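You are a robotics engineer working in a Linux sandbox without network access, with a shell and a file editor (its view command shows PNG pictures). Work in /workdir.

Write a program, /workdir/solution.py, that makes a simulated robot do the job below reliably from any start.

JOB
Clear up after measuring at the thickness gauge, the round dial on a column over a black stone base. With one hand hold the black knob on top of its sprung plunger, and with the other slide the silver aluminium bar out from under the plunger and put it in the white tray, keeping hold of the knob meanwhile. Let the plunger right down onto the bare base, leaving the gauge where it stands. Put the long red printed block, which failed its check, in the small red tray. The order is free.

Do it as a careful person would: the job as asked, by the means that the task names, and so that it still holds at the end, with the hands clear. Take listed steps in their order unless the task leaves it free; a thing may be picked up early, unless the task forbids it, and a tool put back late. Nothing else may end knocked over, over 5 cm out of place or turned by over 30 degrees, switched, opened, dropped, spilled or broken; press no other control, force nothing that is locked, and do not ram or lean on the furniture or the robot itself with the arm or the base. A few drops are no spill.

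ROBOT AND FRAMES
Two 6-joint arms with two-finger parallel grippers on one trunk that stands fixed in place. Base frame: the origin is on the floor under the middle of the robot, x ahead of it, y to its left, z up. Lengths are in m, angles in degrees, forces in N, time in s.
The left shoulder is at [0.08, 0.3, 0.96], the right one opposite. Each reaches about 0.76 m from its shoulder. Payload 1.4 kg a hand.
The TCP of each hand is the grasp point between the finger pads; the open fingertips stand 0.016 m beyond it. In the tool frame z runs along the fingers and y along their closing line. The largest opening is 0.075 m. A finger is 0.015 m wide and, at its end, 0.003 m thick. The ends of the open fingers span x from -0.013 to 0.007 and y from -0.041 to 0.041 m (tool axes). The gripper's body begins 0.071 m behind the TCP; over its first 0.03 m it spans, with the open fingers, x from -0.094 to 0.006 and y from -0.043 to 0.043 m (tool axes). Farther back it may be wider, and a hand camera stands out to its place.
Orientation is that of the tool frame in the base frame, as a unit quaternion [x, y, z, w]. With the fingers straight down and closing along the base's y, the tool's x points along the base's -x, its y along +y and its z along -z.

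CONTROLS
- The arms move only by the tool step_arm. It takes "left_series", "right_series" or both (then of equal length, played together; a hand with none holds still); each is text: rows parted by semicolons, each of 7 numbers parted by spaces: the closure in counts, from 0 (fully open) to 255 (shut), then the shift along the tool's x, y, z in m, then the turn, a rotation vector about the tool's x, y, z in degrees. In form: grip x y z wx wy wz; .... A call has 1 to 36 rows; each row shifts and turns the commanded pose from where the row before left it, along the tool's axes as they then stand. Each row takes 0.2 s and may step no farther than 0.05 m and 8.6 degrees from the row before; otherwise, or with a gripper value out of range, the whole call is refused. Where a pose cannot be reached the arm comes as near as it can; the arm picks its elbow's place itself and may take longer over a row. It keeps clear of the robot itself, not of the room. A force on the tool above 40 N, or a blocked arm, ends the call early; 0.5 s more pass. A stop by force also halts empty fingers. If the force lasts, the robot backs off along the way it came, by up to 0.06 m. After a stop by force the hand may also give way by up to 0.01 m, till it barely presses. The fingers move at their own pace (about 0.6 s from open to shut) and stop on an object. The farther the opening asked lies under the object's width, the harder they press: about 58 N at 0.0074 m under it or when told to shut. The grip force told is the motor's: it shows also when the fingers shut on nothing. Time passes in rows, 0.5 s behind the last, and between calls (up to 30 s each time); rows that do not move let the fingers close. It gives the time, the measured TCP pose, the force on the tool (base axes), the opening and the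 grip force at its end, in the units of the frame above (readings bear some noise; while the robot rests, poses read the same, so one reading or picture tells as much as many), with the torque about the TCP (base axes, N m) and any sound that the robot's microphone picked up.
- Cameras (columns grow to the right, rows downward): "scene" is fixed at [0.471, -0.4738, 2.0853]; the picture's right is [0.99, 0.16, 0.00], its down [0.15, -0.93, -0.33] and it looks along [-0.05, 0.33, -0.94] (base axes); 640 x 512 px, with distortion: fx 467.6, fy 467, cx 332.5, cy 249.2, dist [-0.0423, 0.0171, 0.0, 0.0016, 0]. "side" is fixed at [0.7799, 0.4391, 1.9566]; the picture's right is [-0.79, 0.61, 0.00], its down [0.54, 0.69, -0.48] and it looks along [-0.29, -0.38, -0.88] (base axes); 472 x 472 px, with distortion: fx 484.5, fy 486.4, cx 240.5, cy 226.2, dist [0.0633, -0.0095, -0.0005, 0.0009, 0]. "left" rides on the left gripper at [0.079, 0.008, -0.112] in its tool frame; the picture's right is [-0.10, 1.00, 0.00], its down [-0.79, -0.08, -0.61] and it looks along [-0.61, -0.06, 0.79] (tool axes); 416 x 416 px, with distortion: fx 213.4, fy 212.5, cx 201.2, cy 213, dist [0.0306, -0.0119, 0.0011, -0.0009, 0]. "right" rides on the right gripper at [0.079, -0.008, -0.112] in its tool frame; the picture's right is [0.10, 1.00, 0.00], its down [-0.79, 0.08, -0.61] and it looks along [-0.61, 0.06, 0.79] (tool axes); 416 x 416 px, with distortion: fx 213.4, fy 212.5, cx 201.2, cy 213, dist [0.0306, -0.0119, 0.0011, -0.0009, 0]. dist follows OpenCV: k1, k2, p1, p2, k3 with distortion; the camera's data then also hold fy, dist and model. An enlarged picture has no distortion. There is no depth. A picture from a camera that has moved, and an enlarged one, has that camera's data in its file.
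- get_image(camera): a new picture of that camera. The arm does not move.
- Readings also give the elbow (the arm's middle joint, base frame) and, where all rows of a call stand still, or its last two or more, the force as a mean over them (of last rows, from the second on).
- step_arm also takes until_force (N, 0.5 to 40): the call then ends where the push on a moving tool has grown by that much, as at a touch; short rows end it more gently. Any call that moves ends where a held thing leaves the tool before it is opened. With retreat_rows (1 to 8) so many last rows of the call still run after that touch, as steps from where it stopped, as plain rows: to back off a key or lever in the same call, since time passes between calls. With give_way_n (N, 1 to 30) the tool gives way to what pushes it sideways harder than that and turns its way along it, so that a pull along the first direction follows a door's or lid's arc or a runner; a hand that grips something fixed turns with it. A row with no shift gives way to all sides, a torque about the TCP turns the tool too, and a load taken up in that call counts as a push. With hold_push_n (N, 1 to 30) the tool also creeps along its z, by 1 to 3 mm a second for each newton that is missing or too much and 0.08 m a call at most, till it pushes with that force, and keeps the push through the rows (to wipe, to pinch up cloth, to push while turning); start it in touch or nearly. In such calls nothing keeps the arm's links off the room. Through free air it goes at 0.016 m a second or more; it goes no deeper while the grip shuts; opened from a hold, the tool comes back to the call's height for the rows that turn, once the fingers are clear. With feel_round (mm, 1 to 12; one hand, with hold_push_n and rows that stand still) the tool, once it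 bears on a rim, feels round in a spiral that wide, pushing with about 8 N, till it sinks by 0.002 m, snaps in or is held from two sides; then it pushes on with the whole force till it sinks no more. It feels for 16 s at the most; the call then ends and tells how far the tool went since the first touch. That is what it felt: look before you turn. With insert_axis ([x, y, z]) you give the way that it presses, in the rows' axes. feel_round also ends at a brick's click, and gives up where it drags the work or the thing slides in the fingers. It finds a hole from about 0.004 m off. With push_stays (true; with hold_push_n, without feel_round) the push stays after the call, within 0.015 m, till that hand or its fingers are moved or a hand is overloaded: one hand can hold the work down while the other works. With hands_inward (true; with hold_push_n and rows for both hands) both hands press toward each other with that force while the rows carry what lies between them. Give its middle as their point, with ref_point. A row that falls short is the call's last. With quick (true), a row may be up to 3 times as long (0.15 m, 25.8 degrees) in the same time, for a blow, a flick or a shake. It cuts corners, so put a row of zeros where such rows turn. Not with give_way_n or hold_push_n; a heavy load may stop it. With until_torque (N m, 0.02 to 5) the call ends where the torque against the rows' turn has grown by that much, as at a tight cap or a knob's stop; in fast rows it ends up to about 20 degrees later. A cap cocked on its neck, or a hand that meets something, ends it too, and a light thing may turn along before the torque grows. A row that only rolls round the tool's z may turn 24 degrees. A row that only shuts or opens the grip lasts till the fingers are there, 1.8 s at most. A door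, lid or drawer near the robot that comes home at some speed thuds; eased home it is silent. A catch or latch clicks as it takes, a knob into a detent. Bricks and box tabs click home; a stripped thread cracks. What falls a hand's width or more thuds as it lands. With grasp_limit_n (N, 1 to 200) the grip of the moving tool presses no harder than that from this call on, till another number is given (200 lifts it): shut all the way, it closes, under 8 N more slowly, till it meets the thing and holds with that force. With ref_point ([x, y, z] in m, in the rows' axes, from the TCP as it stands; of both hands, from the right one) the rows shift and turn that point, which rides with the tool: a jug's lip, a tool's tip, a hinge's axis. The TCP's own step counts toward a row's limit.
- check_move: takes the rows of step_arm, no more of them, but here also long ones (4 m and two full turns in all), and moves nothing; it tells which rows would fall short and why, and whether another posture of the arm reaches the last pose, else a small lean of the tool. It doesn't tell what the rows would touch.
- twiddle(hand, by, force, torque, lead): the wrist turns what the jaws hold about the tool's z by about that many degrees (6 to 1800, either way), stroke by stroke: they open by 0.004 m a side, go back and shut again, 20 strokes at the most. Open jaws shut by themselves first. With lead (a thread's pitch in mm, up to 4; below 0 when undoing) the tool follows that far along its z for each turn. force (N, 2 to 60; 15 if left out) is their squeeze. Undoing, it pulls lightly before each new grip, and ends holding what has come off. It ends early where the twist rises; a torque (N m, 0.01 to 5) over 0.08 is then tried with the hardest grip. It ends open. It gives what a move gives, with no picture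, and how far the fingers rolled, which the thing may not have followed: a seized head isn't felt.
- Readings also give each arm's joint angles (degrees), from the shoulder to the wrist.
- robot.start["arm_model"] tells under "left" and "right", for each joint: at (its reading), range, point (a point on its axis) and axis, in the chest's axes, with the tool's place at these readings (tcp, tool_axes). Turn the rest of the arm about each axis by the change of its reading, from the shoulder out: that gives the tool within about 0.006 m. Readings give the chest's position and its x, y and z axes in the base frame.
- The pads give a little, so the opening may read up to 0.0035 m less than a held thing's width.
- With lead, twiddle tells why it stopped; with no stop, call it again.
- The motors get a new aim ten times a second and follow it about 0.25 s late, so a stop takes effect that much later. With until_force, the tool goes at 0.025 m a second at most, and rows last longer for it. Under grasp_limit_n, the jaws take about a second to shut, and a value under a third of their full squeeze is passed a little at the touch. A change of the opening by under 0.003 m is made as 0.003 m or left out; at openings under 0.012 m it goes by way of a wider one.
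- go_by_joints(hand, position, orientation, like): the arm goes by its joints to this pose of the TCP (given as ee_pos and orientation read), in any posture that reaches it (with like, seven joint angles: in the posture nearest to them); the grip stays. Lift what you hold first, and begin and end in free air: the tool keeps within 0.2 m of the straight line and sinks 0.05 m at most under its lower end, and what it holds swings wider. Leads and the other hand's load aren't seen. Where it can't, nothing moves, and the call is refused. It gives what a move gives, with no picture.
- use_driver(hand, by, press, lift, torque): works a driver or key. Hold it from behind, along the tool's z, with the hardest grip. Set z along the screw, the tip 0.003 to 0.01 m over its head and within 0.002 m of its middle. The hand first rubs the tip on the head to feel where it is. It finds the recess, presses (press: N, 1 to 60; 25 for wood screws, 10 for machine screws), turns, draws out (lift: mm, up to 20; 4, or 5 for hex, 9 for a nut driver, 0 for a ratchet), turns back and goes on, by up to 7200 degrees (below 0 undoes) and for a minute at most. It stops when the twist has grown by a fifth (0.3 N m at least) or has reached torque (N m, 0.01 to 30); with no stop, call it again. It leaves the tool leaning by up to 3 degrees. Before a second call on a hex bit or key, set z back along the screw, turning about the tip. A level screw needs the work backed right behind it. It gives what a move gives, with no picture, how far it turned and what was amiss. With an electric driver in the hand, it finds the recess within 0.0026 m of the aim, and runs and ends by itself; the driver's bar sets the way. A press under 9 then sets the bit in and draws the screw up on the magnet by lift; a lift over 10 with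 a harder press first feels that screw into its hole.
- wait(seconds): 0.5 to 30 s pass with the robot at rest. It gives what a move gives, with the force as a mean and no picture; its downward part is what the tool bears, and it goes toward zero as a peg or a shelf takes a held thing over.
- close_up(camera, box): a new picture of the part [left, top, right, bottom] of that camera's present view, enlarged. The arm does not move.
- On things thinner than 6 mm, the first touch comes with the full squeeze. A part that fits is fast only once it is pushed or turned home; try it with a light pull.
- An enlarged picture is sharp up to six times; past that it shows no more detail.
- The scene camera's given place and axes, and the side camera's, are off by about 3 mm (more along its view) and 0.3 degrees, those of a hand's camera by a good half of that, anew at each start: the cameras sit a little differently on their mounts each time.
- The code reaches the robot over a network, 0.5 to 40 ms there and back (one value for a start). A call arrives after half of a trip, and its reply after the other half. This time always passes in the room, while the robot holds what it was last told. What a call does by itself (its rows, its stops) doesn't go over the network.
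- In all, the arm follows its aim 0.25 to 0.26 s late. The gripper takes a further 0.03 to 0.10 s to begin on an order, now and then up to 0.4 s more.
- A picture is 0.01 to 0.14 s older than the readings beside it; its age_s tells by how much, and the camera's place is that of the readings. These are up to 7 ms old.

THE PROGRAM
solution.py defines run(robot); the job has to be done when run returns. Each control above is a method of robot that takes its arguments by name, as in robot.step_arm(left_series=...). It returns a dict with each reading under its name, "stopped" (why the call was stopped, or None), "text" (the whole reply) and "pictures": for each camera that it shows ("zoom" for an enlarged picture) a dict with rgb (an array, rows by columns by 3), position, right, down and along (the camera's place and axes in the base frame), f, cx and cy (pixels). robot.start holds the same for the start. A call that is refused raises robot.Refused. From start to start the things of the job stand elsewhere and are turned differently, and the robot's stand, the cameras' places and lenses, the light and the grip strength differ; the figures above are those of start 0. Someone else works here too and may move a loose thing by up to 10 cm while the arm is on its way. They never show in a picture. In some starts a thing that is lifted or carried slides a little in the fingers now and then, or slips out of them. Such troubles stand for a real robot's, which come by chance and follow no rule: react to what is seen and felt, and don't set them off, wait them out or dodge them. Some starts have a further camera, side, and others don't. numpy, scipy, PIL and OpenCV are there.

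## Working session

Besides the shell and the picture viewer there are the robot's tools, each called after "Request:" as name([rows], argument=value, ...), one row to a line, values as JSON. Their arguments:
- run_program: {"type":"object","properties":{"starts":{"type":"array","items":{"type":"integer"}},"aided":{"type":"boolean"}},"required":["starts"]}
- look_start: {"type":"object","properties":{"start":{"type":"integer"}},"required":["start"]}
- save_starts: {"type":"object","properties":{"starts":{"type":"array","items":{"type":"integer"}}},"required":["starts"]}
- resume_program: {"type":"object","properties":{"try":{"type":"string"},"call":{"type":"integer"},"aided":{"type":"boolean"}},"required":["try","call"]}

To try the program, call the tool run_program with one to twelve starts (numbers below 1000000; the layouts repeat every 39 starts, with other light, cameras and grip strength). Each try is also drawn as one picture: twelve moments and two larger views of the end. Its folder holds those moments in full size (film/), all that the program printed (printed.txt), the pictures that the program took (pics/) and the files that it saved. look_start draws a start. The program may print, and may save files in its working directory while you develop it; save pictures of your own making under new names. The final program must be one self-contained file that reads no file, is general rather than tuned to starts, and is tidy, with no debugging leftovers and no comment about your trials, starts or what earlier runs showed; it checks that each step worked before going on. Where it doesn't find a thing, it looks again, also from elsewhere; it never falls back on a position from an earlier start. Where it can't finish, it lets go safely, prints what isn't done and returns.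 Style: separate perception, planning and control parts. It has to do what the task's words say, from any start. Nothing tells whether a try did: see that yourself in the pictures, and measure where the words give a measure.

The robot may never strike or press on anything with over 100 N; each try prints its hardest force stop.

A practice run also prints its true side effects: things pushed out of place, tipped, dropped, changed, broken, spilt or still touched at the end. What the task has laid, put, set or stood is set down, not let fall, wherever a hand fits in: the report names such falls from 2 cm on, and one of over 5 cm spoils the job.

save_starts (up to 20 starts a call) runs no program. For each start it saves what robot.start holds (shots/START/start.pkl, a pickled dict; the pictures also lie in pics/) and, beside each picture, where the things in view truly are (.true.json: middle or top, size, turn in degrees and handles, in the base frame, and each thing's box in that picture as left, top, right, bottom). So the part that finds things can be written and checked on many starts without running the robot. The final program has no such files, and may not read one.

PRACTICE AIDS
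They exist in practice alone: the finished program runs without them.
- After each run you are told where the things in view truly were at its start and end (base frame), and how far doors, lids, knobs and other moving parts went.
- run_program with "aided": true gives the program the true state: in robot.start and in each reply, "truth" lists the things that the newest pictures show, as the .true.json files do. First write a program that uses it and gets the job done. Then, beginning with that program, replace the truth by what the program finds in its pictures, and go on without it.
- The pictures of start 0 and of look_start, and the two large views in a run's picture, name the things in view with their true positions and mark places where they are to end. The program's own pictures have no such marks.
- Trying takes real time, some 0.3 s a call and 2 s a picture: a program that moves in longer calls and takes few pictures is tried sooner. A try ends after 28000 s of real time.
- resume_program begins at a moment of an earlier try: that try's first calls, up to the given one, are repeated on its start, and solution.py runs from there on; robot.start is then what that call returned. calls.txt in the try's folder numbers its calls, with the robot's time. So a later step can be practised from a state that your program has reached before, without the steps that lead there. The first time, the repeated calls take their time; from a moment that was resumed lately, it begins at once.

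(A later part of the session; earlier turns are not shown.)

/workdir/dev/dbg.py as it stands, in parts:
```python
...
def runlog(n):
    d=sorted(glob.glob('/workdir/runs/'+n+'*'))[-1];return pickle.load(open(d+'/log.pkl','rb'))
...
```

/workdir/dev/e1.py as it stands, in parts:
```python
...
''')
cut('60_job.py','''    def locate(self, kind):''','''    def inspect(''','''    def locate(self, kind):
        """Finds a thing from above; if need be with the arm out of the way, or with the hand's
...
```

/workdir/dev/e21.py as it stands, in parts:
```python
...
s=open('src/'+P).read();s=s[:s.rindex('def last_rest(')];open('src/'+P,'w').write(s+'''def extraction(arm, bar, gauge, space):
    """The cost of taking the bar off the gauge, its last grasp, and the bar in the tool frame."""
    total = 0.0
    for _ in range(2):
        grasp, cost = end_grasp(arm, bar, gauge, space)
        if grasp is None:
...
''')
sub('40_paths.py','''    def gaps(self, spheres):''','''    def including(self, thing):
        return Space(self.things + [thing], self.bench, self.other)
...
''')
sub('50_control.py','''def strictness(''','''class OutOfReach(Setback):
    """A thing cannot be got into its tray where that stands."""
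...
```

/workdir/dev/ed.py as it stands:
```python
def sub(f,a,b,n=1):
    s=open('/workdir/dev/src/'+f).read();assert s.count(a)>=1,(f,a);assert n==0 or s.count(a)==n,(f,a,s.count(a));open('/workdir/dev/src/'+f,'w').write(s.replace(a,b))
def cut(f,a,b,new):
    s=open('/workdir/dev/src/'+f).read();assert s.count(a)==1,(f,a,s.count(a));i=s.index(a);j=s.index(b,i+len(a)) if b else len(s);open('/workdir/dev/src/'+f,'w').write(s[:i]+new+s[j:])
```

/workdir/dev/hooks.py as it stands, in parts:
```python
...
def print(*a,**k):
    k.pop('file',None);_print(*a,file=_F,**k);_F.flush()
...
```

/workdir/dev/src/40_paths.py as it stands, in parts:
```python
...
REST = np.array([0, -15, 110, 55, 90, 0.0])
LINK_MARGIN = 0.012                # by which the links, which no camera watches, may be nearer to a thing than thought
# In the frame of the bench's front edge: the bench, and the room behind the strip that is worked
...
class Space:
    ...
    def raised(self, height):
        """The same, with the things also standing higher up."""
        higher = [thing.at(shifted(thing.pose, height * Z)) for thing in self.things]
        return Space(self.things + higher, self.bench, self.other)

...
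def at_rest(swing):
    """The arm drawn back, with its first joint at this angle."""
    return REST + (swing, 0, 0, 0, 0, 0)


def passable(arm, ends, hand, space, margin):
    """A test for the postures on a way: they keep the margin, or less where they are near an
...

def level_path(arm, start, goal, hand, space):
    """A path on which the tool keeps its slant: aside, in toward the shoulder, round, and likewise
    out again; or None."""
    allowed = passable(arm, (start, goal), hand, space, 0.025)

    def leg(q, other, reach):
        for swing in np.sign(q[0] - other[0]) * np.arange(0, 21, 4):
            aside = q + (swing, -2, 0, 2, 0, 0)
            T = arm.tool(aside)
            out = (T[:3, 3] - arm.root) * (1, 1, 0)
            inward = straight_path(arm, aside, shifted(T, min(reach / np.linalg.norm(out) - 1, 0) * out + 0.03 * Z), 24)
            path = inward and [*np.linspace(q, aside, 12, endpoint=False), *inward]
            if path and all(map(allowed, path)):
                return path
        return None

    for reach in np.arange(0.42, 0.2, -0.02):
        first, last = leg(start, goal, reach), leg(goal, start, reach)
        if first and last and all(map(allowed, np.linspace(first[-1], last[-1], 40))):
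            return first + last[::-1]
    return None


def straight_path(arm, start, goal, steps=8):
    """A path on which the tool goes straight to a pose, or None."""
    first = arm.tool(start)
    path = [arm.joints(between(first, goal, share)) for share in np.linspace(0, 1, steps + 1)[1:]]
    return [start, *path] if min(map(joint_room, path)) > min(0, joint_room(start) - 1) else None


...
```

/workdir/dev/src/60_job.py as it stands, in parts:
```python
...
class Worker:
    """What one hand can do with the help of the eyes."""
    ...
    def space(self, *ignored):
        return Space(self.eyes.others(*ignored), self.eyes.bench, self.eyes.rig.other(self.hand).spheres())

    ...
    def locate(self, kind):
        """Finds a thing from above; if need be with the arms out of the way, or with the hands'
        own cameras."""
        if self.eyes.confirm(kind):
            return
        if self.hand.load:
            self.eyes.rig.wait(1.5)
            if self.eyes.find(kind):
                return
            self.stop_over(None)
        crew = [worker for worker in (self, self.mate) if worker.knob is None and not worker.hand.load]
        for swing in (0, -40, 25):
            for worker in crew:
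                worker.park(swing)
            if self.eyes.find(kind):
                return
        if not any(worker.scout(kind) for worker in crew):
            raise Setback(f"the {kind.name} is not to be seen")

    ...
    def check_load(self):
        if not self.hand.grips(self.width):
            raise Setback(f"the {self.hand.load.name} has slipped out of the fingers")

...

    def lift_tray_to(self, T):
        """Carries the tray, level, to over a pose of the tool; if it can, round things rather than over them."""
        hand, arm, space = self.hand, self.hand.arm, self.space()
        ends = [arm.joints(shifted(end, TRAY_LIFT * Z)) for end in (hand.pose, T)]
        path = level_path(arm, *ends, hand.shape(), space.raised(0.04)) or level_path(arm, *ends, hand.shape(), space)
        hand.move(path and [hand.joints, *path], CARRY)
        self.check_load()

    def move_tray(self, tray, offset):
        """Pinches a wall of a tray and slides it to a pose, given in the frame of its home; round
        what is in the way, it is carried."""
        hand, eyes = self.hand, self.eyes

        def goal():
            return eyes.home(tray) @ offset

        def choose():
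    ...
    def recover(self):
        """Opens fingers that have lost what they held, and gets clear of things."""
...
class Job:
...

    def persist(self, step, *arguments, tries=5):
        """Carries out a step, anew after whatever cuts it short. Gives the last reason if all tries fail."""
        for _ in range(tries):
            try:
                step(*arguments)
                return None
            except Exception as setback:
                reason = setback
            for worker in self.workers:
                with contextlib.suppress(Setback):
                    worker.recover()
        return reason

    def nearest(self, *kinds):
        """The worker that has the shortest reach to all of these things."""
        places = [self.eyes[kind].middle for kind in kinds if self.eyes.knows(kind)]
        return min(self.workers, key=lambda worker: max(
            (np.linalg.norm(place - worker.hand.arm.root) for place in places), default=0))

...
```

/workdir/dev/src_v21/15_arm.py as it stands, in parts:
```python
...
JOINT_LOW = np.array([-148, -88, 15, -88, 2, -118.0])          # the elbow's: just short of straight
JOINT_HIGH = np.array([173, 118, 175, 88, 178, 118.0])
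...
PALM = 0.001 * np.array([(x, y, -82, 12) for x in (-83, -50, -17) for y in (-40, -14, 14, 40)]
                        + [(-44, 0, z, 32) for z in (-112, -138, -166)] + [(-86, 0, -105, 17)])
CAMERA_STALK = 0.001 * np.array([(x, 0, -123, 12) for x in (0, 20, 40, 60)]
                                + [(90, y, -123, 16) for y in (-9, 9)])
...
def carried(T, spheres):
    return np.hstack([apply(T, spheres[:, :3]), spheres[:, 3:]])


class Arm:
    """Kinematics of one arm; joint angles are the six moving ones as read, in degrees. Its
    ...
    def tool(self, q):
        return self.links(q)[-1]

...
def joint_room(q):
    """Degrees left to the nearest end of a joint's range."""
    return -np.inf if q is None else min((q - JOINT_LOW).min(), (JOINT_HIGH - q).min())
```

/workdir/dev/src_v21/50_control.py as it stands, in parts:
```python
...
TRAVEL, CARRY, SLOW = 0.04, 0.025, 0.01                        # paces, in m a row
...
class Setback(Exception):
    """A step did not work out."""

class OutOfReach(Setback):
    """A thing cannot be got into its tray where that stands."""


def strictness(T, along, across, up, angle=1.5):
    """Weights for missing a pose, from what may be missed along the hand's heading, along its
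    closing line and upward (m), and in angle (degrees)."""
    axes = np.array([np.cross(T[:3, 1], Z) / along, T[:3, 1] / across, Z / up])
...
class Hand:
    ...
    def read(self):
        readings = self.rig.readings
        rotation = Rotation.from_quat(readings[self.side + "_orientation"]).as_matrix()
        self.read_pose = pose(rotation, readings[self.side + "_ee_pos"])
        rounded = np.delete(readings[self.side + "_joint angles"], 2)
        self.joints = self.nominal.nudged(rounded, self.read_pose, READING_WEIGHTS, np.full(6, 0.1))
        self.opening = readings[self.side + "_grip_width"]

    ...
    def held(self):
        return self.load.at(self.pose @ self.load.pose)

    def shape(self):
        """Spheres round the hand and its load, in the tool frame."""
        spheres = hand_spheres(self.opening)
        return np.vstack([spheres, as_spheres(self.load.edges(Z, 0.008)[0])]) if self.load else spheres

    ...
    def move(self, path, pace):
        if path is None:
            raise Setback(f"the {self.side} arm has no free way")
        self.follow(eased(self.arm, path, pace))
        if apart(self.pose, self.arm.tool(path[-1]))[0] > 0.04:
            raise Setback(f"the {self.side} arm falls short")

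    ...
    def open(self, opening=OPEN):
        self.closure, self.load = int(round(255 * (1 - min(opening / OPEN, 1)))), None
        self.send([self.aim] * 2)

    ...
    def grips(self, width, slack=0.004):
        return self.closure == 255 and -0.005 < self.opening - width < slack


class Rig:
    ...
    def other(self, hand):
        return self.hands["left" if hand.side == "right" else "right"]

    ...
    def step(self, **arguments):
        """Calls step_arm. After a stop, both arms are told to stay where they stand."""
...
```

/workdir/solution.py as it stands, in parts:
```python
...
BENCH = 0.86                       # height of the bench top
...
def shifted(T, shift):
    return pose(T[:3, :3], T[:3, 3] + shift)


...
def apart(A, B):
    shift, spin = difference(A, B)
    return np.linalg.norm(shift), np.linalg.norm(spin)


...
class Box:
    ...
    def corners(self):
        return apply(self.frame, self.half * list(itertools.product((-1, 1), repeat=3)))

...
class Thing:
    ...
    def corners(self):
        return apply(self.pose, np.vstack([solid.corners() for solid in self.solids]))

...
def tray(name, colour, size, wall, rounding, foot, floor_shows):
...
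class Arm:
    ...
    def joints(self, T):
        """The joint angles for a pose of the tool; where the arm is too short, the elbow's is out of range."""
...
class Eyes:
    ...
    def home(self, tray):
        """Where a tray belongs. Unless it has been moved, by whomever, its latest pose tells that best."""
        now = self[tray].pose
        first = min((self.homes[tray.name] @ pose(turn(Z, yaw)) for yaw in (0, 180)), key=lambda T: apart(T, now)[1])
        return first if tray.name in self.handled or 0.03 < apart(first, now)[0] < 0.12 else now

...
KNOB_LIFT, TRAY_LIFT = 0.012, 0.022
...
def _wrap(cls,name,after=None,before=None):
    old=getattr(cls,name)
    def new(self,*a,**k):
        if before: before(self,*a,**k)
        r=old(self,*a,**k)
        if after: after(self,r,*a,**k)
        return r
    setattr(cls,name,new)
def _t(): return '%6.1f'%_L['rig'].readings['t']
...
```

```bash
cd /workdir/runs/055_start829; awk '$1>=100 && $1<=145' log.txt | grep -v "settle" | cut -c1-330 | tail -22; awk '$2>=120 && $2<=142' calls.txt | tr '\n' ';'; cd /workdir/dev; export PYTHONPATH=.:$PYTHONPATH OMP_NUM_THREADS=1; python - <<'E'
from dbg import *
L=runlog('055_start829')
arm=Arm('right')
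F=[f for f in L['follow'] if 125<f[1]<139]
f=F[-1];print(f[1],len(f[2]),'ended at',f[3],arm.tool(f[3])[:3,3])
for q in f[2][::2]: print(np.round(q,1),np.round(arm.tool(q)[:3,3],3),'%.3f'%np.linalg.norm((arm.tool(q)[:3,3]-arm.root)[:2]),'%.1f'%joint_room(q))
print(JOINT_LOW,JOINT_HIGH)
E
cat src/15_arm.py
```

```text
 111.6   look#26 r white tray 1 [0.81] [204] corr [0.5 1.4 0.3] [ 0.1  0.4 -0.1] own [-0.2 -0.1  0.2]
 111.6 align r white tray
 113.3    creep r 1 len 6 off [4.7] F [5.4, 0.8, -0.2]
 115.2   look#27 r white tray 1 [0.9] [216] corr [ 0.  -2.3 -1.2] [ 0.   0.1 -0.2] own [-0.1  0.2 -0.1]
 115.2 descend r 
 116.3    creep r 1 len 6 off [1.1] F [13.1, 1.9, 0.2]
 118.2    creep r 2 len 6 off [3.9 0.3] F [-2.3, -1.8, -0.1]
 120.0    creep r 2 len 9 off [0.6 0.6] F [9.0, 0.2, -0.2]
 121.0 take r white tray
 122.9    grip r (40,) 2.4 34.7
 122.9 lift_tray_to r 
 138.3   !! None ["right hand out of reach, approached as far as the arm can: row 7 (row 7: the arm would meet the robot's body; short by 0.005 m and 1.0 degrees)"]
 138.3 SETBACK the right arm falls short
 139.9   !! None ['heard: thud']
 139.9    open r ['20.0'] 20.3 0.1
 139.9 recover l 
 139.9 recover r 
 139.9 park r 
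 142.6 locate r white tray
 142.6   examine#28 scene white tray 0.09 [ 0.314 -0.302  0.88 ] -36 [0.09]
 142.6   examine#29 side white tray 0.10 [ 0.321 -0.307  0.88 ] -41 [0.1]
 142.6 park r 
79 120.0 s step_arm;80 121.0 s step_arm;81 122.9 s step_arm;82 136.4 s step_arm;83 138.3 s step_arm;84 139.9 s step_arm;138.3 56 ended at [  7.8844 -56.6108 155.2719  31.1714 124.8373  27.8758] [ 0.2654 -0.3504  0.9555]
[  7.1  63.7  41.7  20.5 120.4  22.1] [ 0.731 -0.286  0.905] 0.672 26.7
[  9.5  63.2  39.   23.7 120.4  22.1] [ 0.729 -0.259  0.921] 0.671 24.0
[ 13.7  62.7  39.   24.2 120.4  22.1] [ 0.723 -0.21   0.925] 0.669 24.0
[ 18.   62.1  39.   24.8 120.4  22.1] [ 0.714 -0.161  0.93 ] 0.668 24.0
[ 22.2  61.6  39.   25.3 120.4  22.1] [ 0.7   -0.114  0.934] 0.667 24.0
[ 23.3  56.2  48.7  21.  120.5  22.2] [ 0.685 -0.107  0.936] 0.654 33.7
[ 23.5  49.3  61.1  15.6 120.7  22.3] [ 0.665 -0.113  0.937] 0.633 46.1
[ 23.9  42.   73.6  10.6 121.   22.6] [ 0.639 -0.121  0.939] 0.606 57.0
[ 24.4  34.2  86.    6.1 121.4  22.9] [ 0.607 -0.131  0.941] 0.572 56.6
[ 25.1  25.8  98.4   2.3 121.9  23.4] [ 0.569 -0.143  0.943] 0.533 56.1
[ 26.   16.4 110.8  -0.4 122.7  24. ] [ 0.525 -0.156  0.946] 0.486 55.3
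[ 27.4   6.3 122.4  -1.3 123.8  25. ] [ 0.477 -0.171  0.949] 0.437 52.6
[ 29.1  -4.5 132.5   0.2 125.2  26.3] [ 0.43  -0.185  0.952] 0.387 42.5
[ 31.6 -16.3 140.8   4.8 127.2  28.2] [ 0.382 -0.2    0.955] 0.337 34.2
[ 35.2 -28.7 146.9  13.  129.9  31.1] [ 0.337 -0.214  0.958] 0.290 28.1
[ 40.3 -40.7 150.2  24.7 133.7  35.7] [ 0.294 -0.227  0.961] 0.245 24.8
[ 42.5 -48.3 151.4  34.1 136.2  39.7] [ 0.27  -0.244  0.962] 0.217 23.6
[ 30.  -50.7 152.6  32.6 131.9  35.2] [ 0.276 -0.282  0.959] 0.216 22.4
[ 17.6 -53.1 153.9  31.1 127.7  30.7] [ 0.275 -0.32   0.957] 0.216 21.1
[  5.2 -55.6 155.2  29.5 123.4  26.3] [ 0.268 -0.357  0.956] 0.216 19.8
[ -7.3 -58.  156.5  28.  119.1  21.8] [ 0.256 -0.392  0.955] 0.216 18.5
[-19.7 -60.4 157.8  26.5 114.8  17.4] [ 0.237 -0.425  0.955] 0.217 17.2
[-23.7 -48.8 157.2  14.5 111.5  15. ] [ 0.264 -0.445  0.951] 0.250 17.8
[-26.2 -36.3 154.8   4.  109.5  13.7] [ 0.293 -0.466  0.947] 0.286 20.2
[-27.9 -23.9 150.5  -4.4 108.   12.7] [ 0.325 -0.488  0.942] 0.325 24.5
[-29.3 -11.5 143.8 -10.5 106.8  12. ] [ 0.36  -0.514  0.937] 0.369 31.2
[-30.3   0.6 134.7 -13.6 105.9  11.4] [ 0.4   -0.542  0.931] 0.418 40.3
[-30.9   9.7 126.3 -14.4 105.4  11.1] [ 0.433 -0.566  0.925] 0.458 48.7
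[-148.  -88.   15.  -88.    2. -118.] [173. 118. 175.  88. 178. 118.]
# ======================================================================================
# Geometry: the arms
# ======================================================================================

JOINT_LOW = np.array([-148, -88, 15, -88, 2, -118.0])          # the elbow's: just short of straight
JOINT_HIGH = np.array([173, 118, 175, 88, 178, 118.0])
UPPER_ARM, FOREARM, WRIST = np.array([0, 0, 0.264]), np.array([0.245, 0, 0.06]), np.array([0.074, 0, 0])
SHOULDER_OFFSET = 0.02
WRIST_TO_TCP = np.array([0.044, 0, 0.1663])
LEVEL_TOOL = np.array([[0, 0, 1.0], [0, 1, 0], [-1, 0, 0]])    # fingers ahead, camera below
OPEN = 0.075
PAD = np.array([-0.002, 0, 0.008])                             # middle of the fingers' ends

# A finger's outline in the tool frame: x, z and its thickness there.
FINGER = 0.001 * np.array([(-9, 16, 3), (6, 16, 3), (7, 0, 5.5), (8, -10, 8), (9, -25, 15), (12, -42, 18),
                           (10, -70, 20), (-40, -70, 20), (-90, -70, 12), (-88, -55, 10), (-64, -45, 9),
                           (-44, -31, 7), (-31, -18, 5), (-16, 6, 4)])
# The rest of the hand as spheres in the tool frame: x, y, z and radius.
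PALM = 0.001 * np.array([(x, y, -82, 12) for x in (-83, -50, -17) for y in (-40, -14, 14, 40)]
                        + [(-44, 0, z, 32) for z in (-112, -138, -166)] + [(-86, 0, -105, 17)])
CAMERA_STALK = 0.001 * np.array([(x, 0, -123, 12) for x in (0, 20, 40, 60)]
                                + [(90, y, -123, 16) for y in (-9, 9)])
# The open fingers as a hand's camera sees them.
SILHOUETTE = 0.001 * np.array([(4.9, 52, -25.6), (5.6, 45, -10.5), (5.7, 40.1, 15.8), (5.3, 37.7, 15.6),
                               (-5, 37.6, 15.6), (-15.9, 37.8, 4.4), (-32.7, 38.4, -18.1)])
FINGERS = Thing("fingers", "black", (0, 0, 0), [Wire(SILHOUETTE * (1, side, 1)) for side in (-1, 1)])


def tool_rotation(heading, pitch, roll=0.0):
    """Fingers pointing along a compass heading, pitched down from the level, and rolled."""
    return turn(Z, heading) @ turn(Y, pitch) @ turn(X, roll) @ LEVEL_TOOL


def heading_and_pitch(T):
    """Of a tool whose fingers close along a level line."""
    ahead = np.cross(T[:3, 1], Z)
    return np.degrees([np.arctan2(ahead[1], ahead[0]), np.arctan2(-T[2, 2], T[:3, 2] @ ahead)])


def backed(T, distance):
    """A pose of such a tool moved level, against its heading."""
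    return shifted(T, distance * np.cross(Z, T[:3, 1]))


def finger_points(outline, opening, side):
    """The inner and outer face of one finger in the tool frame."""
    x, z, thickness = outline.T
    return np.vstack([np.stack([x, side * (opening / 2 + out * thickness), z], 1) for out in (0, 1)])


def as_spheres(points):
    return np.pad(points, ((0, 0), (0, 1)))


def hand_spheres(opening, spacing=0.009, padding=0.0):
    """The hand in the tool frame; the padding goes round all of it but the fingers."""
    rim = np.vstack([np.linspace(a, b, int(np.hypot(*(b - a)[:2]) / spacing) + 1, endpoint=False)
                     for a, b in zip(FINGER, np.roll(FINGER, -1, 0))])
    fingers = np.vstack([finger_points(rim, opening, side) for side in (-1, 1)])
    return np.vstack([as_spheres(fingers), np.vstack([PALM, CAMERA_STALK]) + (0, 0, 0, padding)])


def carried(T, spheres):
    return np.hstack([apply(T, spheres[:, :3]), spheres[:, 3:]])


class Arm:
    """Kinematics of one arm; joint angles are the six moving ones as read, in degrees. Its
    errors are the six joints' offsets, a shift of the whole arm and a turn of the tool."""

    def __init__(self, side, errors=np.zeros(12)):
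        self.side, self.errors = side, errors
        self.mirror = -1 if side == "left" else 1
        self.root = np.array([0.06, -0.3 * self.mirror, 0.96]) + errors[6:9]
        self.skew = turn(errors[9:], 1)

    def links(self, q):
        """Shoulder, elbow, the wrist's two joints, the wrist motor's axis, and the tool's pose."""
        q = q + self.errors[:6]
        R = turn(Z, self.mirror * q[0])
        shoulder = self.root + SHOULDER_OFFSET * R[:, 0]
        elbow = shoulder + R @ turn(Y, q[1]) @ UPPER_ARM
        bend = elbow + R @ turn(Y, q[1] + q[2] - 90) @ FOREARM
        R = R @ turn(Y, q[1] + q[2] + q[3] - 90)
        wrist = bend + R @ WRIST
        tool = R @ turn(Z, self.mirror * (90 - q[4])) @ turn(X, self.mirror * q[5]) @ LEVEL_TOOL
        return shoulder, elbow, bend, wrist, R[:, 2], pose(tool @ self.skew, wrist + tool @ WRIST_TO_TCP)

    def tool(self, q):
        return self.links(q)[-1]

    def joints(self, T):
        """The joint angles for a pose of the tool; where the arm is too short, the elbow's is out of range."""
        tool = T[:3, :3] @ self.skew.T
        wrist = T[:3, 3] - tool @ WRIST_TO_TCP - self.root
        heading = np.degrees(np.arctan2(wrist[1], wrist[0]))
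        N = turn(Z, -heading) @ tool @ LEVEL_TOOL.T
        pitch, swing = np.arctan2(-N[2, 0], N[0, 0]), np.arcsin(np.clip(N[1, 0], -1, 1))
        out = np.hypot(*wrist[:2]) - SHOULDER_OFFSET - WRIST[0] * np.cos(pitch)
        up = wrist[2] + WRIST[0] * np.sin(pitch)
        a, b = np.linalg.norm(UPPER_ARM), np.linalg.norm(FOREARM)
        cosine = (out * out + up * up - a * a - b * b) / (2 * a * b)
        fold = np.arccos(np.clip(cosine, -1, 1)) - max(cosine - 1, 0)
        lean = np.arctan2(out, up) - np.arctan2(b * np.sin(fold), a + b * np.cos(fold))
        elbow = fold + np.arctan2(FOREARM[2], FOREARM[0])
        q = np.degrees([0, lean, elbow, pitch - lean - elbow + np.pi / 2, np.pi / 2 - self.mirror * swing,
                        self.mirror * np.arctan2(-N[1, 2], N[1, 1])])
        q[0] = self.mirror * heading
        return q - self.errors[:6]

    def link_angles(self, q):
        """The angles at which the links truly stand while the motors read q."""
        return Arm(self.side).joints(self.tool(q))

    def nudged(self, q, goal, weights, steps):
        """Joint angles near q that bring the tool closer to a goal. The weights rate what it
        misses the goal by, the steps are changes of the joints that count as much."""
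        def miss(angles):
            return weights @ np.concatenate(difference(self.tool(angles), goal))

        now = miss(q)
        slopes = np.array([(now - miss(q + 0.1 * step)) / 0.1 for step in np.diag(steps)]).T
        return q + steps * np.linalg.solve(slopes.T @ slopes + np.eye(6), slopes.T @ now)

    def heading_to(self, point):
        return np.degrees(np.arctan2(*(point - self.root)[1::-1]))

    def link_spheres(self, q):
        """Spheres round the arm from the shoulder to the wrist."""
        shoulder, elbow, bend, wrist, motor, _ = self.links(q)
        centres = np.vstack([np.linspace(shoulder, elbow, 6), np.linspace(elbow, bend, 7)[1:],
                             (bend + wrist) / 2, wrist + 0.056 * motor])
        return np.hstack([centres, np.array([[0.045] * 4 + [0.055] * 4 + [0.042] * 4 + [0.042, 0.04]]).T])

    def spheres(self, q, hand):
        """Spheres round the whole arm; hand holds those of the hand, in the tool frame."""
        return np.vstack([carried(self.tool(q), hand), self.link_spheres(q)])


def joint_room(q):
    """Degrees left to the nearest end of a joint's range."""
    return -np.inf if q is None else min((q - JOINT_LOW).min(), (JOINT_HIGH - q).min())
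```

```bash
cd /workdir/dev; export PYTHONPATH=.:$PYTHONPATH OMP_NUM_THREADS=1; python - <<'E'
from dbg import *
def near(arm,q):
    S=carried(arm.tool(q),np.vstack([PALM,CAMERA_STALK]));k=(S[:,0]-S[:,3]).argmin();return S[k,0]-S[k,3],S[k,1],S[k,2]
for run in [os.path.basename(os.path.dirname(f)) for f in sorted(glob.glob('/workdir/runs/0[2345]*/log.txt')) if 'lift_tray_to' in open(f).read()]:
    L=runlog(run);d=sorted(glob.glob('/workdir/runs/'+run+'*'))[-1];s=int(d.split('start')[1])
    for line in open(d+'/log.txt'):
        if 'lift_tray_to' not in line: continue
        t=float(line.split()[0]);side='right' if line.split()[2]=='r' else 'left'
        F=[f for f in L['follow'] if f[1]>t and f[0]==side]
        if len(F[0][2])<15: continue
        arm=Arm(side);Q=F[0][2]
        print(run,s%39,t,'reach %.3f'%min(np.linalg.norm((arm.tool(q)[:3,3]-arm.root)[:2]) for q in Q),np.round(min(near(arm,q) for q in Q),3),'elbow %.0f sh %.0f'%(Q[:,2].max(),Q[:,1].min()))
arm=Arm('right')
for q in ([7.9,-56.6,155.3,31.2,124.8,27.9],[17.6,-53.1,153.9,31.1,127.7,30.7],[42.5,-48.3,151.4,34.1,136.2,39.7],at_rest(0),at_rest(-40)): print(np.round(near(arm,np.array(q)),3))
E
grep -h "robot's body\|would meet" /workdir/runs/*/log.txt | cut -c1-220 | sort | uniq | tail
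```

```text
028_start498 30 113.8 reach 0.342 [ 0.214 -0.184  0.949] elbow 145 sh -23
028_start537 30 110.0 reach 0.342 [ 0.213 -0.184  0.947] elbow 145 sh -23
029_start498 30 117.1 reach 0.342 [ 0.213 -0.184  0.948] elbow 145 sh -23
029_start498 30 329.6 reach 0.341 [ 0.214 -0.189  0.946] elbow 145 sh -22
029_start576 30 115.3 reach 0.342 [ 0.213 -0.185  0.948] elbow 145 sh -23
029_start576 30 298.0 reach 0.341 [ 0.214 -0.186  0.949] elbow 145 sh -23
032_start556 10 105.3 reach 0.236 [ 0.13  -0.212  0.953] elbow 155 sh -52
032_start556 10 219.4 reach 0.237 [ 0.126 -0.217  0.958] elbow 154 sh -50
033_start556 10 122.1 reach 0.235 [ 0.129 -0.211  0.948] elbow 156 sh -52
033_start556 10 399.8 reach 0.236 [ 0.125 -0.217  0.958] elbow 153 sh -50
033_start634 10 115.2 reach 0.235 [ 0.131 -0.216  0.945] elbow 157 sh -53
033_start634 10 351.2 reach 0.317 [ 0.188 -0.2    0.961] elbow 143 sh -27
035_start615 30 112.1 reach 0.323 [ 0.207 -0.2    0.949] elbow 149 sh -27
035_start615 30 270.7 reach 0.321 [ 0.203 -0.206  0.944] elbow 148 sh -27
035_start673 10 98.0 reach 0.237 [ 0.131 -0.211  0.947] elbow 157 sh -53
035_start673 10 268.6 reach 0.236 [ 0.128 -0.223  0.958] elbow 154 sh -50
054_start829 10 202.8 reach 0.239 [ 0.126 -0.234  0.978] elbow 147 sh -43
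054_start829 10 471.6 reach 0.299 [ 0.186 -0.228  0.978] elbow 149 sh -26
055_start829 10 122.9 reach 0.216 [ 0.105 -0.212  0.947] elbow 158 sh -60
[ 0.121 -0.269  0.943]
[ 0.122 -0.253  0.945]
[ 0.105 -0.212  0.947]
[ 0.188 -0.309  1.085]
[ 0.148 -0.399  1.085]
  91.7   !! None ['left hand out of reach, approached as far as the arm can: row 15 (row 15: the arm would meet the other arm; short by 0.013 m and 1.0 degrees)']
 138.3   !! None ["right hand out of reach, approached as far as the arm can: row 7 (row 7: the arm would meet the robot's body; short by 0.005 m and 1.0 degrees)"]
```

```bash
cd /workdir/dev; export PYTHONPATH=.:$PYTHONPATH OMP_NUM_THREADS=1; python - <<'E'
from ed import *
cut('40_paths.py','def level_path(','def straight_path(','''def level_path(arm, start, goal, hand, space):
    """A path on which the tool keeps its slant: aside, in toward the shoulder, round, and likewise
    out again; or None. As a load may sag, it does not pass low over things; if it has to, it keeps
    as far in as the robot's body allows."""
    def leg(q, other, reach, allowed):
        for swing in np.sign(q[0] - other[0]) * np.arange(0, 21, 4):
            aside = q + (swing, -2, 0, 2, 0, 0)
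            T = arm.tool(aside)
            out = (T[:3, 3] - arm.root) * (1, 1, 0)
            inward = straight_path(arm, aside, shifted(T, min(reach / np.linalg.norm(out) - 1, 0) * out + 0.03 * Z), 24)
            path = inward and [*np.linspace(q, aside, 12, endpoint=False), *inward]
            if path and all(map(allowed, path)):
                return path
        return None

    inmost_first = np.linspace(LEAST_REACH, 0.42, 10)
    for room, reaches in ((space.raised(0.04), inmost_first[::-1]), (space, inmost_first)):
        allowed = passable(arm, (start, goal), hand, room, 0.025)
        for reach in reaches:
            first, last = leg(start, goal, reach, allowed), leg(goal, start, reach, allowed)
            if first and last and all(map(allowed, np.linspace(first[-1], last[-1], 40))):
                return first + last[::-1]
    return None


''')
sub('40_paths.py','''LINK_MARGIN = 0.012 ''','''LEAST_REACH = 0.24                 # of the TCP from the shoulder, where the hand is level with the robot's chest
LINK_MARGIN = 0.012 ''')
cut('60_job.py','    def lift_tray_to(self, T):','    def move_tray(','''    def lift_tray_to(self, T):
        """Carries the tray, level, to over a pose of the tool; held up on the way, it goes back."""
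        hand, arm = self.hand, self.hand.arm
        path = level_path(arm, *(arm.joints(shifted(end, TRAY_LIFT * Z)) for end in (hand.pose, T)),
                          hand.shape(), self.space())
        path = path and [hand.joints, *path]
        try:
            hand.move(path, CARRY)
        except Setback:
            if path and hand.grips(self.width):
                reached = np.abs(np.array(path) - hand.joints).max(1).argmin()
                hand.move([hand.joints, *path[reached::-1]], CARRY)
            raise
        self.check_load()

''')
sub('50_control.py','''class OutOfReach(Setback):
    """A thing cannot be got into its tray where that stands."""
''','''class OutOfReach(Setback):
    """A thing cannot be got into its tray where that stands."""


class Lost(Setback):
    """No camera finds a thing, from anywhere."""
''')
sub('60_job.py','''            raise Setback(f"the {kind.name} is not to be seen")''','''            raise Lost(f"the {kind.name} is not to be seen")''')
cut('60_job.py','    def persist(self','    def nearest(','''    def persist(self, step, *arguments, tries=5):
        """Carries out a step, anew after whatever cuts it short. Gives the last reason if all tries
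        fail, or if a thing stays lost."""
        reasons = []
        while len(reasons) < tries and sum(isinstance(reason, Lost) for reason in reasons) < 3:
            try:
                step(*arguments)
                return None
            except Exception as setback:
                reasons.append(setback)
            for worker in self.workers:
                with contextlib.suppress(Setback):
                    worker.recover()
        return reasons[-1]

''')
E
awk 'length>120' src/*.py; cat > inject_short.py <<'E'


# ---------------- dev fault injection: the first lifted carry is cut short half-way
_inj={}
_lt=Worker.lift_tray_to
def _lift(self,T):
    hand=self.hand
    if not _inj:
        _inj[1]=1;mv=hand.move
        def short(path,pace):
            del hand.move;mv(path[:len(path)//2],pace);_print(_t(),'inject short');raise Setback('injected')
        hand.move=short
    return _lt(self,T)
Worker.lift_tray_to=_lift
E
cat > show.py <<'E'
_wrap(Worker,'clear_rim',None,lambda s,tray:_print(_t(),'rim %.1f'%(1e3*(s.hand.held.corners()[:,2].min()-BENCH-tray.size[2]))))
_wrap(Job,'astray',lambda s,r,tray:tray.name in s.eyes.handled and _print(_t(),'astray',tray.name,r,np.round(apart(s.eyes[tray].pose,s.eyes.home(tray)),3)))
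E
./mk.sh; cat show.py inject_short.py >> ../solution.py
```

```text
2885 ../solution.py
```

Request:
run_program(starts=[673,829], aided=true)

```text
start 673: the program ran to its end; ended at 579 s after 328 calls; force stops 0; side effects: profile on the floor; picture: runs/056_start673/film.png
truly, at the start (base frame, m): thickness gauge lifting knob middle [0.514, -0.33, 1.087], slid to 0.0195 (shut 0.0, open 0.04); profile offcut middle [0.525, -0.327, 0.91], turned -135.0 degrees; flake tray middle [0.774, -0.243, 0.88], turned -105.0 degrees; rough printed block middle [0.342, -0.53, 0.872], turned -74.0 degrees; red parts tray middle [0.387, -0.694, 0.873], turned 164.0 degrees; thickness gauge zero button middle [0.502, -0.319, 1.003], slid to -0.0 (shut 0.0, open 0.003); thickness gauge middle [0.537, -0.354, 0.975], turned -135.0 degrees; thickness gauge power switch middle [0.558, -0.374, 1.037], turned to -12.0 degrees (shut -12.0, open 12.0); assembly bench fittings drawer middle [0.69, -0.365, 0.745], slid to 0.0 (shut 0.0, open 0.33); printed knob middle [0.587, -0.615, 0.871], turned -135.0 degrees
truly, at the end (base frame, m): thickness gauge lifting knob middle [0.514, -0.33, 1.067], slid to -0.0 (shut 0.0, open 0.04); profile offcut middle [0.309, -0.243, 0.01], turned -28.0 degrees; flake tray middle [0.755, -0.252, 0.88], turned -116.0 degrees; rough printed block middle [0.391, -0.696, 0.876], turned -109.0 degrees; red parts tray middle [0.391, -0.695, 0.873], turned 163.0 degrees; thickness gauge zero button middle [0.502, -0.319, 1.003], slid to -0.0 (shut 0.0, open 0.003); thickness gauge power switch middle [0.558, -0.374, 1.037], turned to -12.0 degrees (shut -12.0, open 12.0); thickness gauge middle [0.537, -0.354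, 0.975], turned -135.0 degrees; printed knob middle [0.587, -0.615, 0.871], turned -135.0 degrees; ribbon roll middle [0.552, -0.693, 0.881], turned -135.0 degrees; ribbon roll middle [0.488, -0.757, 0.881], turned -135.0 degrees; assembly bench prints drawer middle [0.301, -0.753, 0.745], slid to 0.0 (shut 0.0, open 0.33); battery cell middle [0.392, -0.831, 0.869], turned -135.0 degrees; layer-shifted test cube middle [0.679, -0.596, 0.87], turned -126.0 degrees; unfinished test cube middle [0.658, -0.643, 0.867], turned -117.0 degrees
truly, parts that move: thickness gauge lifting knob slides from 0 (shut) to 40 (open) mm: 19.5 at the start, -0 to 31.1 on the way, -0 at the end; thickness gauge zero button slides from 0 (shut) to 3 (open) mm: -0 at the start, -0 to -0 on the way, -0 at the end; thickness gauge power switch turns from -12 (shut) to 12 (open) degrees: -12 at the start, -12 to -12 on the way, -12 at the end; assembly bench fittings drawer slides from 0 (shut) to 330 (open) mm: 0 at the start, 0 to 0 on the way, 0 at the end; assembly bench prints drawer slides from 0 (shut) to 330 (open) mm: 0 at the start, 0 to 0 on the way, 0 at the end; tag printer print button slides from 0 (shut) to 3 (open) mm: -0 at the start, -0 to -0 on the way, -0 at the end; tag printer power switch turns from -12 (shut) to 12 (open) degrees: -12 at the start, -12 to -12 on the way, -12 at the end; first printed roller bearing slides from 0 (shut) to 6 (open) mm: 0 at the start, 0 to 0 on the way, 0 at the end
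  38.6 rim 13.6
 109.3 inject short
 109.3 injected
 278.0 a move ended early (stopped in row 9 (right hand): the held thing left the tool; the comma
 330.4 the right arm falls short
 387.7 the right arm falls short
 442.1 the right arm falls short
 450.6 the bar or the white tray is out of reach
 450.6 the bar is out of reach
 478.8 the bar or the white tray is out of reach
 478.8 the bar is out of reach
 478.8 the bar or the white tray is out of reach
 478.8 the bar is out of reach
 478.8 the bar or the white tray is out of reach
 478.8 the bar is out of reach
 478.8 the bar or the white tray is out of reach
 478.8 the bar is out of reach
NOT DONE putting the bar in the white tray the bar is out of reach
 523.0 astray white tray True [ 0.392 29.83 ]
 576.5 astray white tray False [ 0.021 11.037]

start 829: the program ran to its end; ended at 402 s after 237 calls; force stops 0; side effects: none; picture: runs/056_start829/film.png
truly, at the start (base frame, m): thickness gauge lifting knob middle [0.514, -0.33, 1.087], slid to 0.0195 (shut 0.0, open 0.04); profile offcut middle [0.525, -0.327, 0.91], turned -135.0 degrees; flake tray middle [0.774, -0.243, 0.88], turned -105.0 degrees; rough printed block middle [0.342, -0.53, 0.872], turned -74.0 degrees; red parts tray middle [0.387, -0.694, 0.873], turned 164.0 degrees; thickness gauge zero button middle [0.502, -0.319, 1.003], slid to -0.0 (shut 0.0, open 0.003); thickness gauge middle [0.537, -0.354, 0.975], turned -135.0 degrees; thickness gauge power switch middle [0.558, -0.374, 1.037], turned to -12.0 degrees (shut -12.0, open 12.0); assembly bench fittings drawer middle [0.69, -0.365, 0.745], slid to 0.0 (shut 0.0, open 0.33); printed knob middle [0.587, -0.615, 0.871], turned -135.0 degrees
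truly, at the end (base frame, m): thickness gauge lifting knob middle [0.513, -0.33, 1.067], slid to -0.0 (shut 0.0, open 0.04); profile offcut middle [0.762, -0.244, 0.874], turned -148.0 degrees; flake tray middle [0.757, -0.244, 0.88], turned -94.0 degrees; rough printed block middle [0.392, -0.698, 0.876], turned -108.0 degrees; red parts tray middle [0.393, -0.695, 0.873], turned 162.0 degrees; thickness gauge zero button middle [0.502, -0.319, 1.003], slid to -0.0 (shut 0.0, open 0.003); thickness gauge power switch middle [0.558, -0.374, 1.037], turned to -12.0 degrees (shut -12.0, open 12.0); thickness gauge middle [0.537, -0.354, 0.975], turned -135.0 degrees; printed knob middle [0.587, -0.615, 0.871], turned -135.0 degrees; ribbon roll middle [0.552, -0.693, 0.881], turned -135.0 degrees; ribbon roll middle [0.488, -0.757, 0.881], turned -135.0 degrees; assembly bench prints drawer middle [0.301, -0.753, 0.745], slid to 0.0 (shut 0.0, open 0.33); battery cell middle [0.392, -0.831, 0.869], turned -135.0 degrees; layer-shifted test cube middle [0.679, -0.596, 0.87], turned -126.0 degrees; unfinished test cube middle [0.658, -0.643, 0.867], turned -117.0 degrees
truly, parts that move: thickness gauge lifting knob slides from 0 (shut) to 40 (open) mm: 19.5 at the start, -0 to 29.5 on the way, -0 at the end; thickness gauge zero button slides from 0 (shut) to 3 (open) mm: -0 at the start, -0 to -0 on the way, -0 at the end; thickness gauge power switch turns from -12 (shut) to 12 (open) degrees: -12 at the start, -12 to -12 on the way, -12 at the end; assembly bench fittings drawer slides from 0 (shut) to 330 (open) mm: 0 at the start, 0 to 0 on the way, 0 at the end; assembly bench prints drawer slides from 0 (shut) to 330 (open) mm: 0 at the start, 0 to 0 on the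 way, 0 at the end; tag printer power switch turns from -12 (shut) to 12 (open) degrees: -12 at the start, -12 to -12 on the way, -12 at the end; tag printer print button slides from 0 (shut) to 3 (open) mm: -0 at the start, -0 to -0 on the way, -0 at the end; first printed roller bearing slides from 0 (shut) to 6 (open) mm: 0 at the start, 0 to 0 on the way, 0 at the end
  39.3 rim 9.7
 118.7 inject short
 118.7 injected
 297.4 rim 17.2
 340.3 astray white tray True [ 0.417 34.996]
 399.2 astray white tray False [ 0.017 10.834]
```

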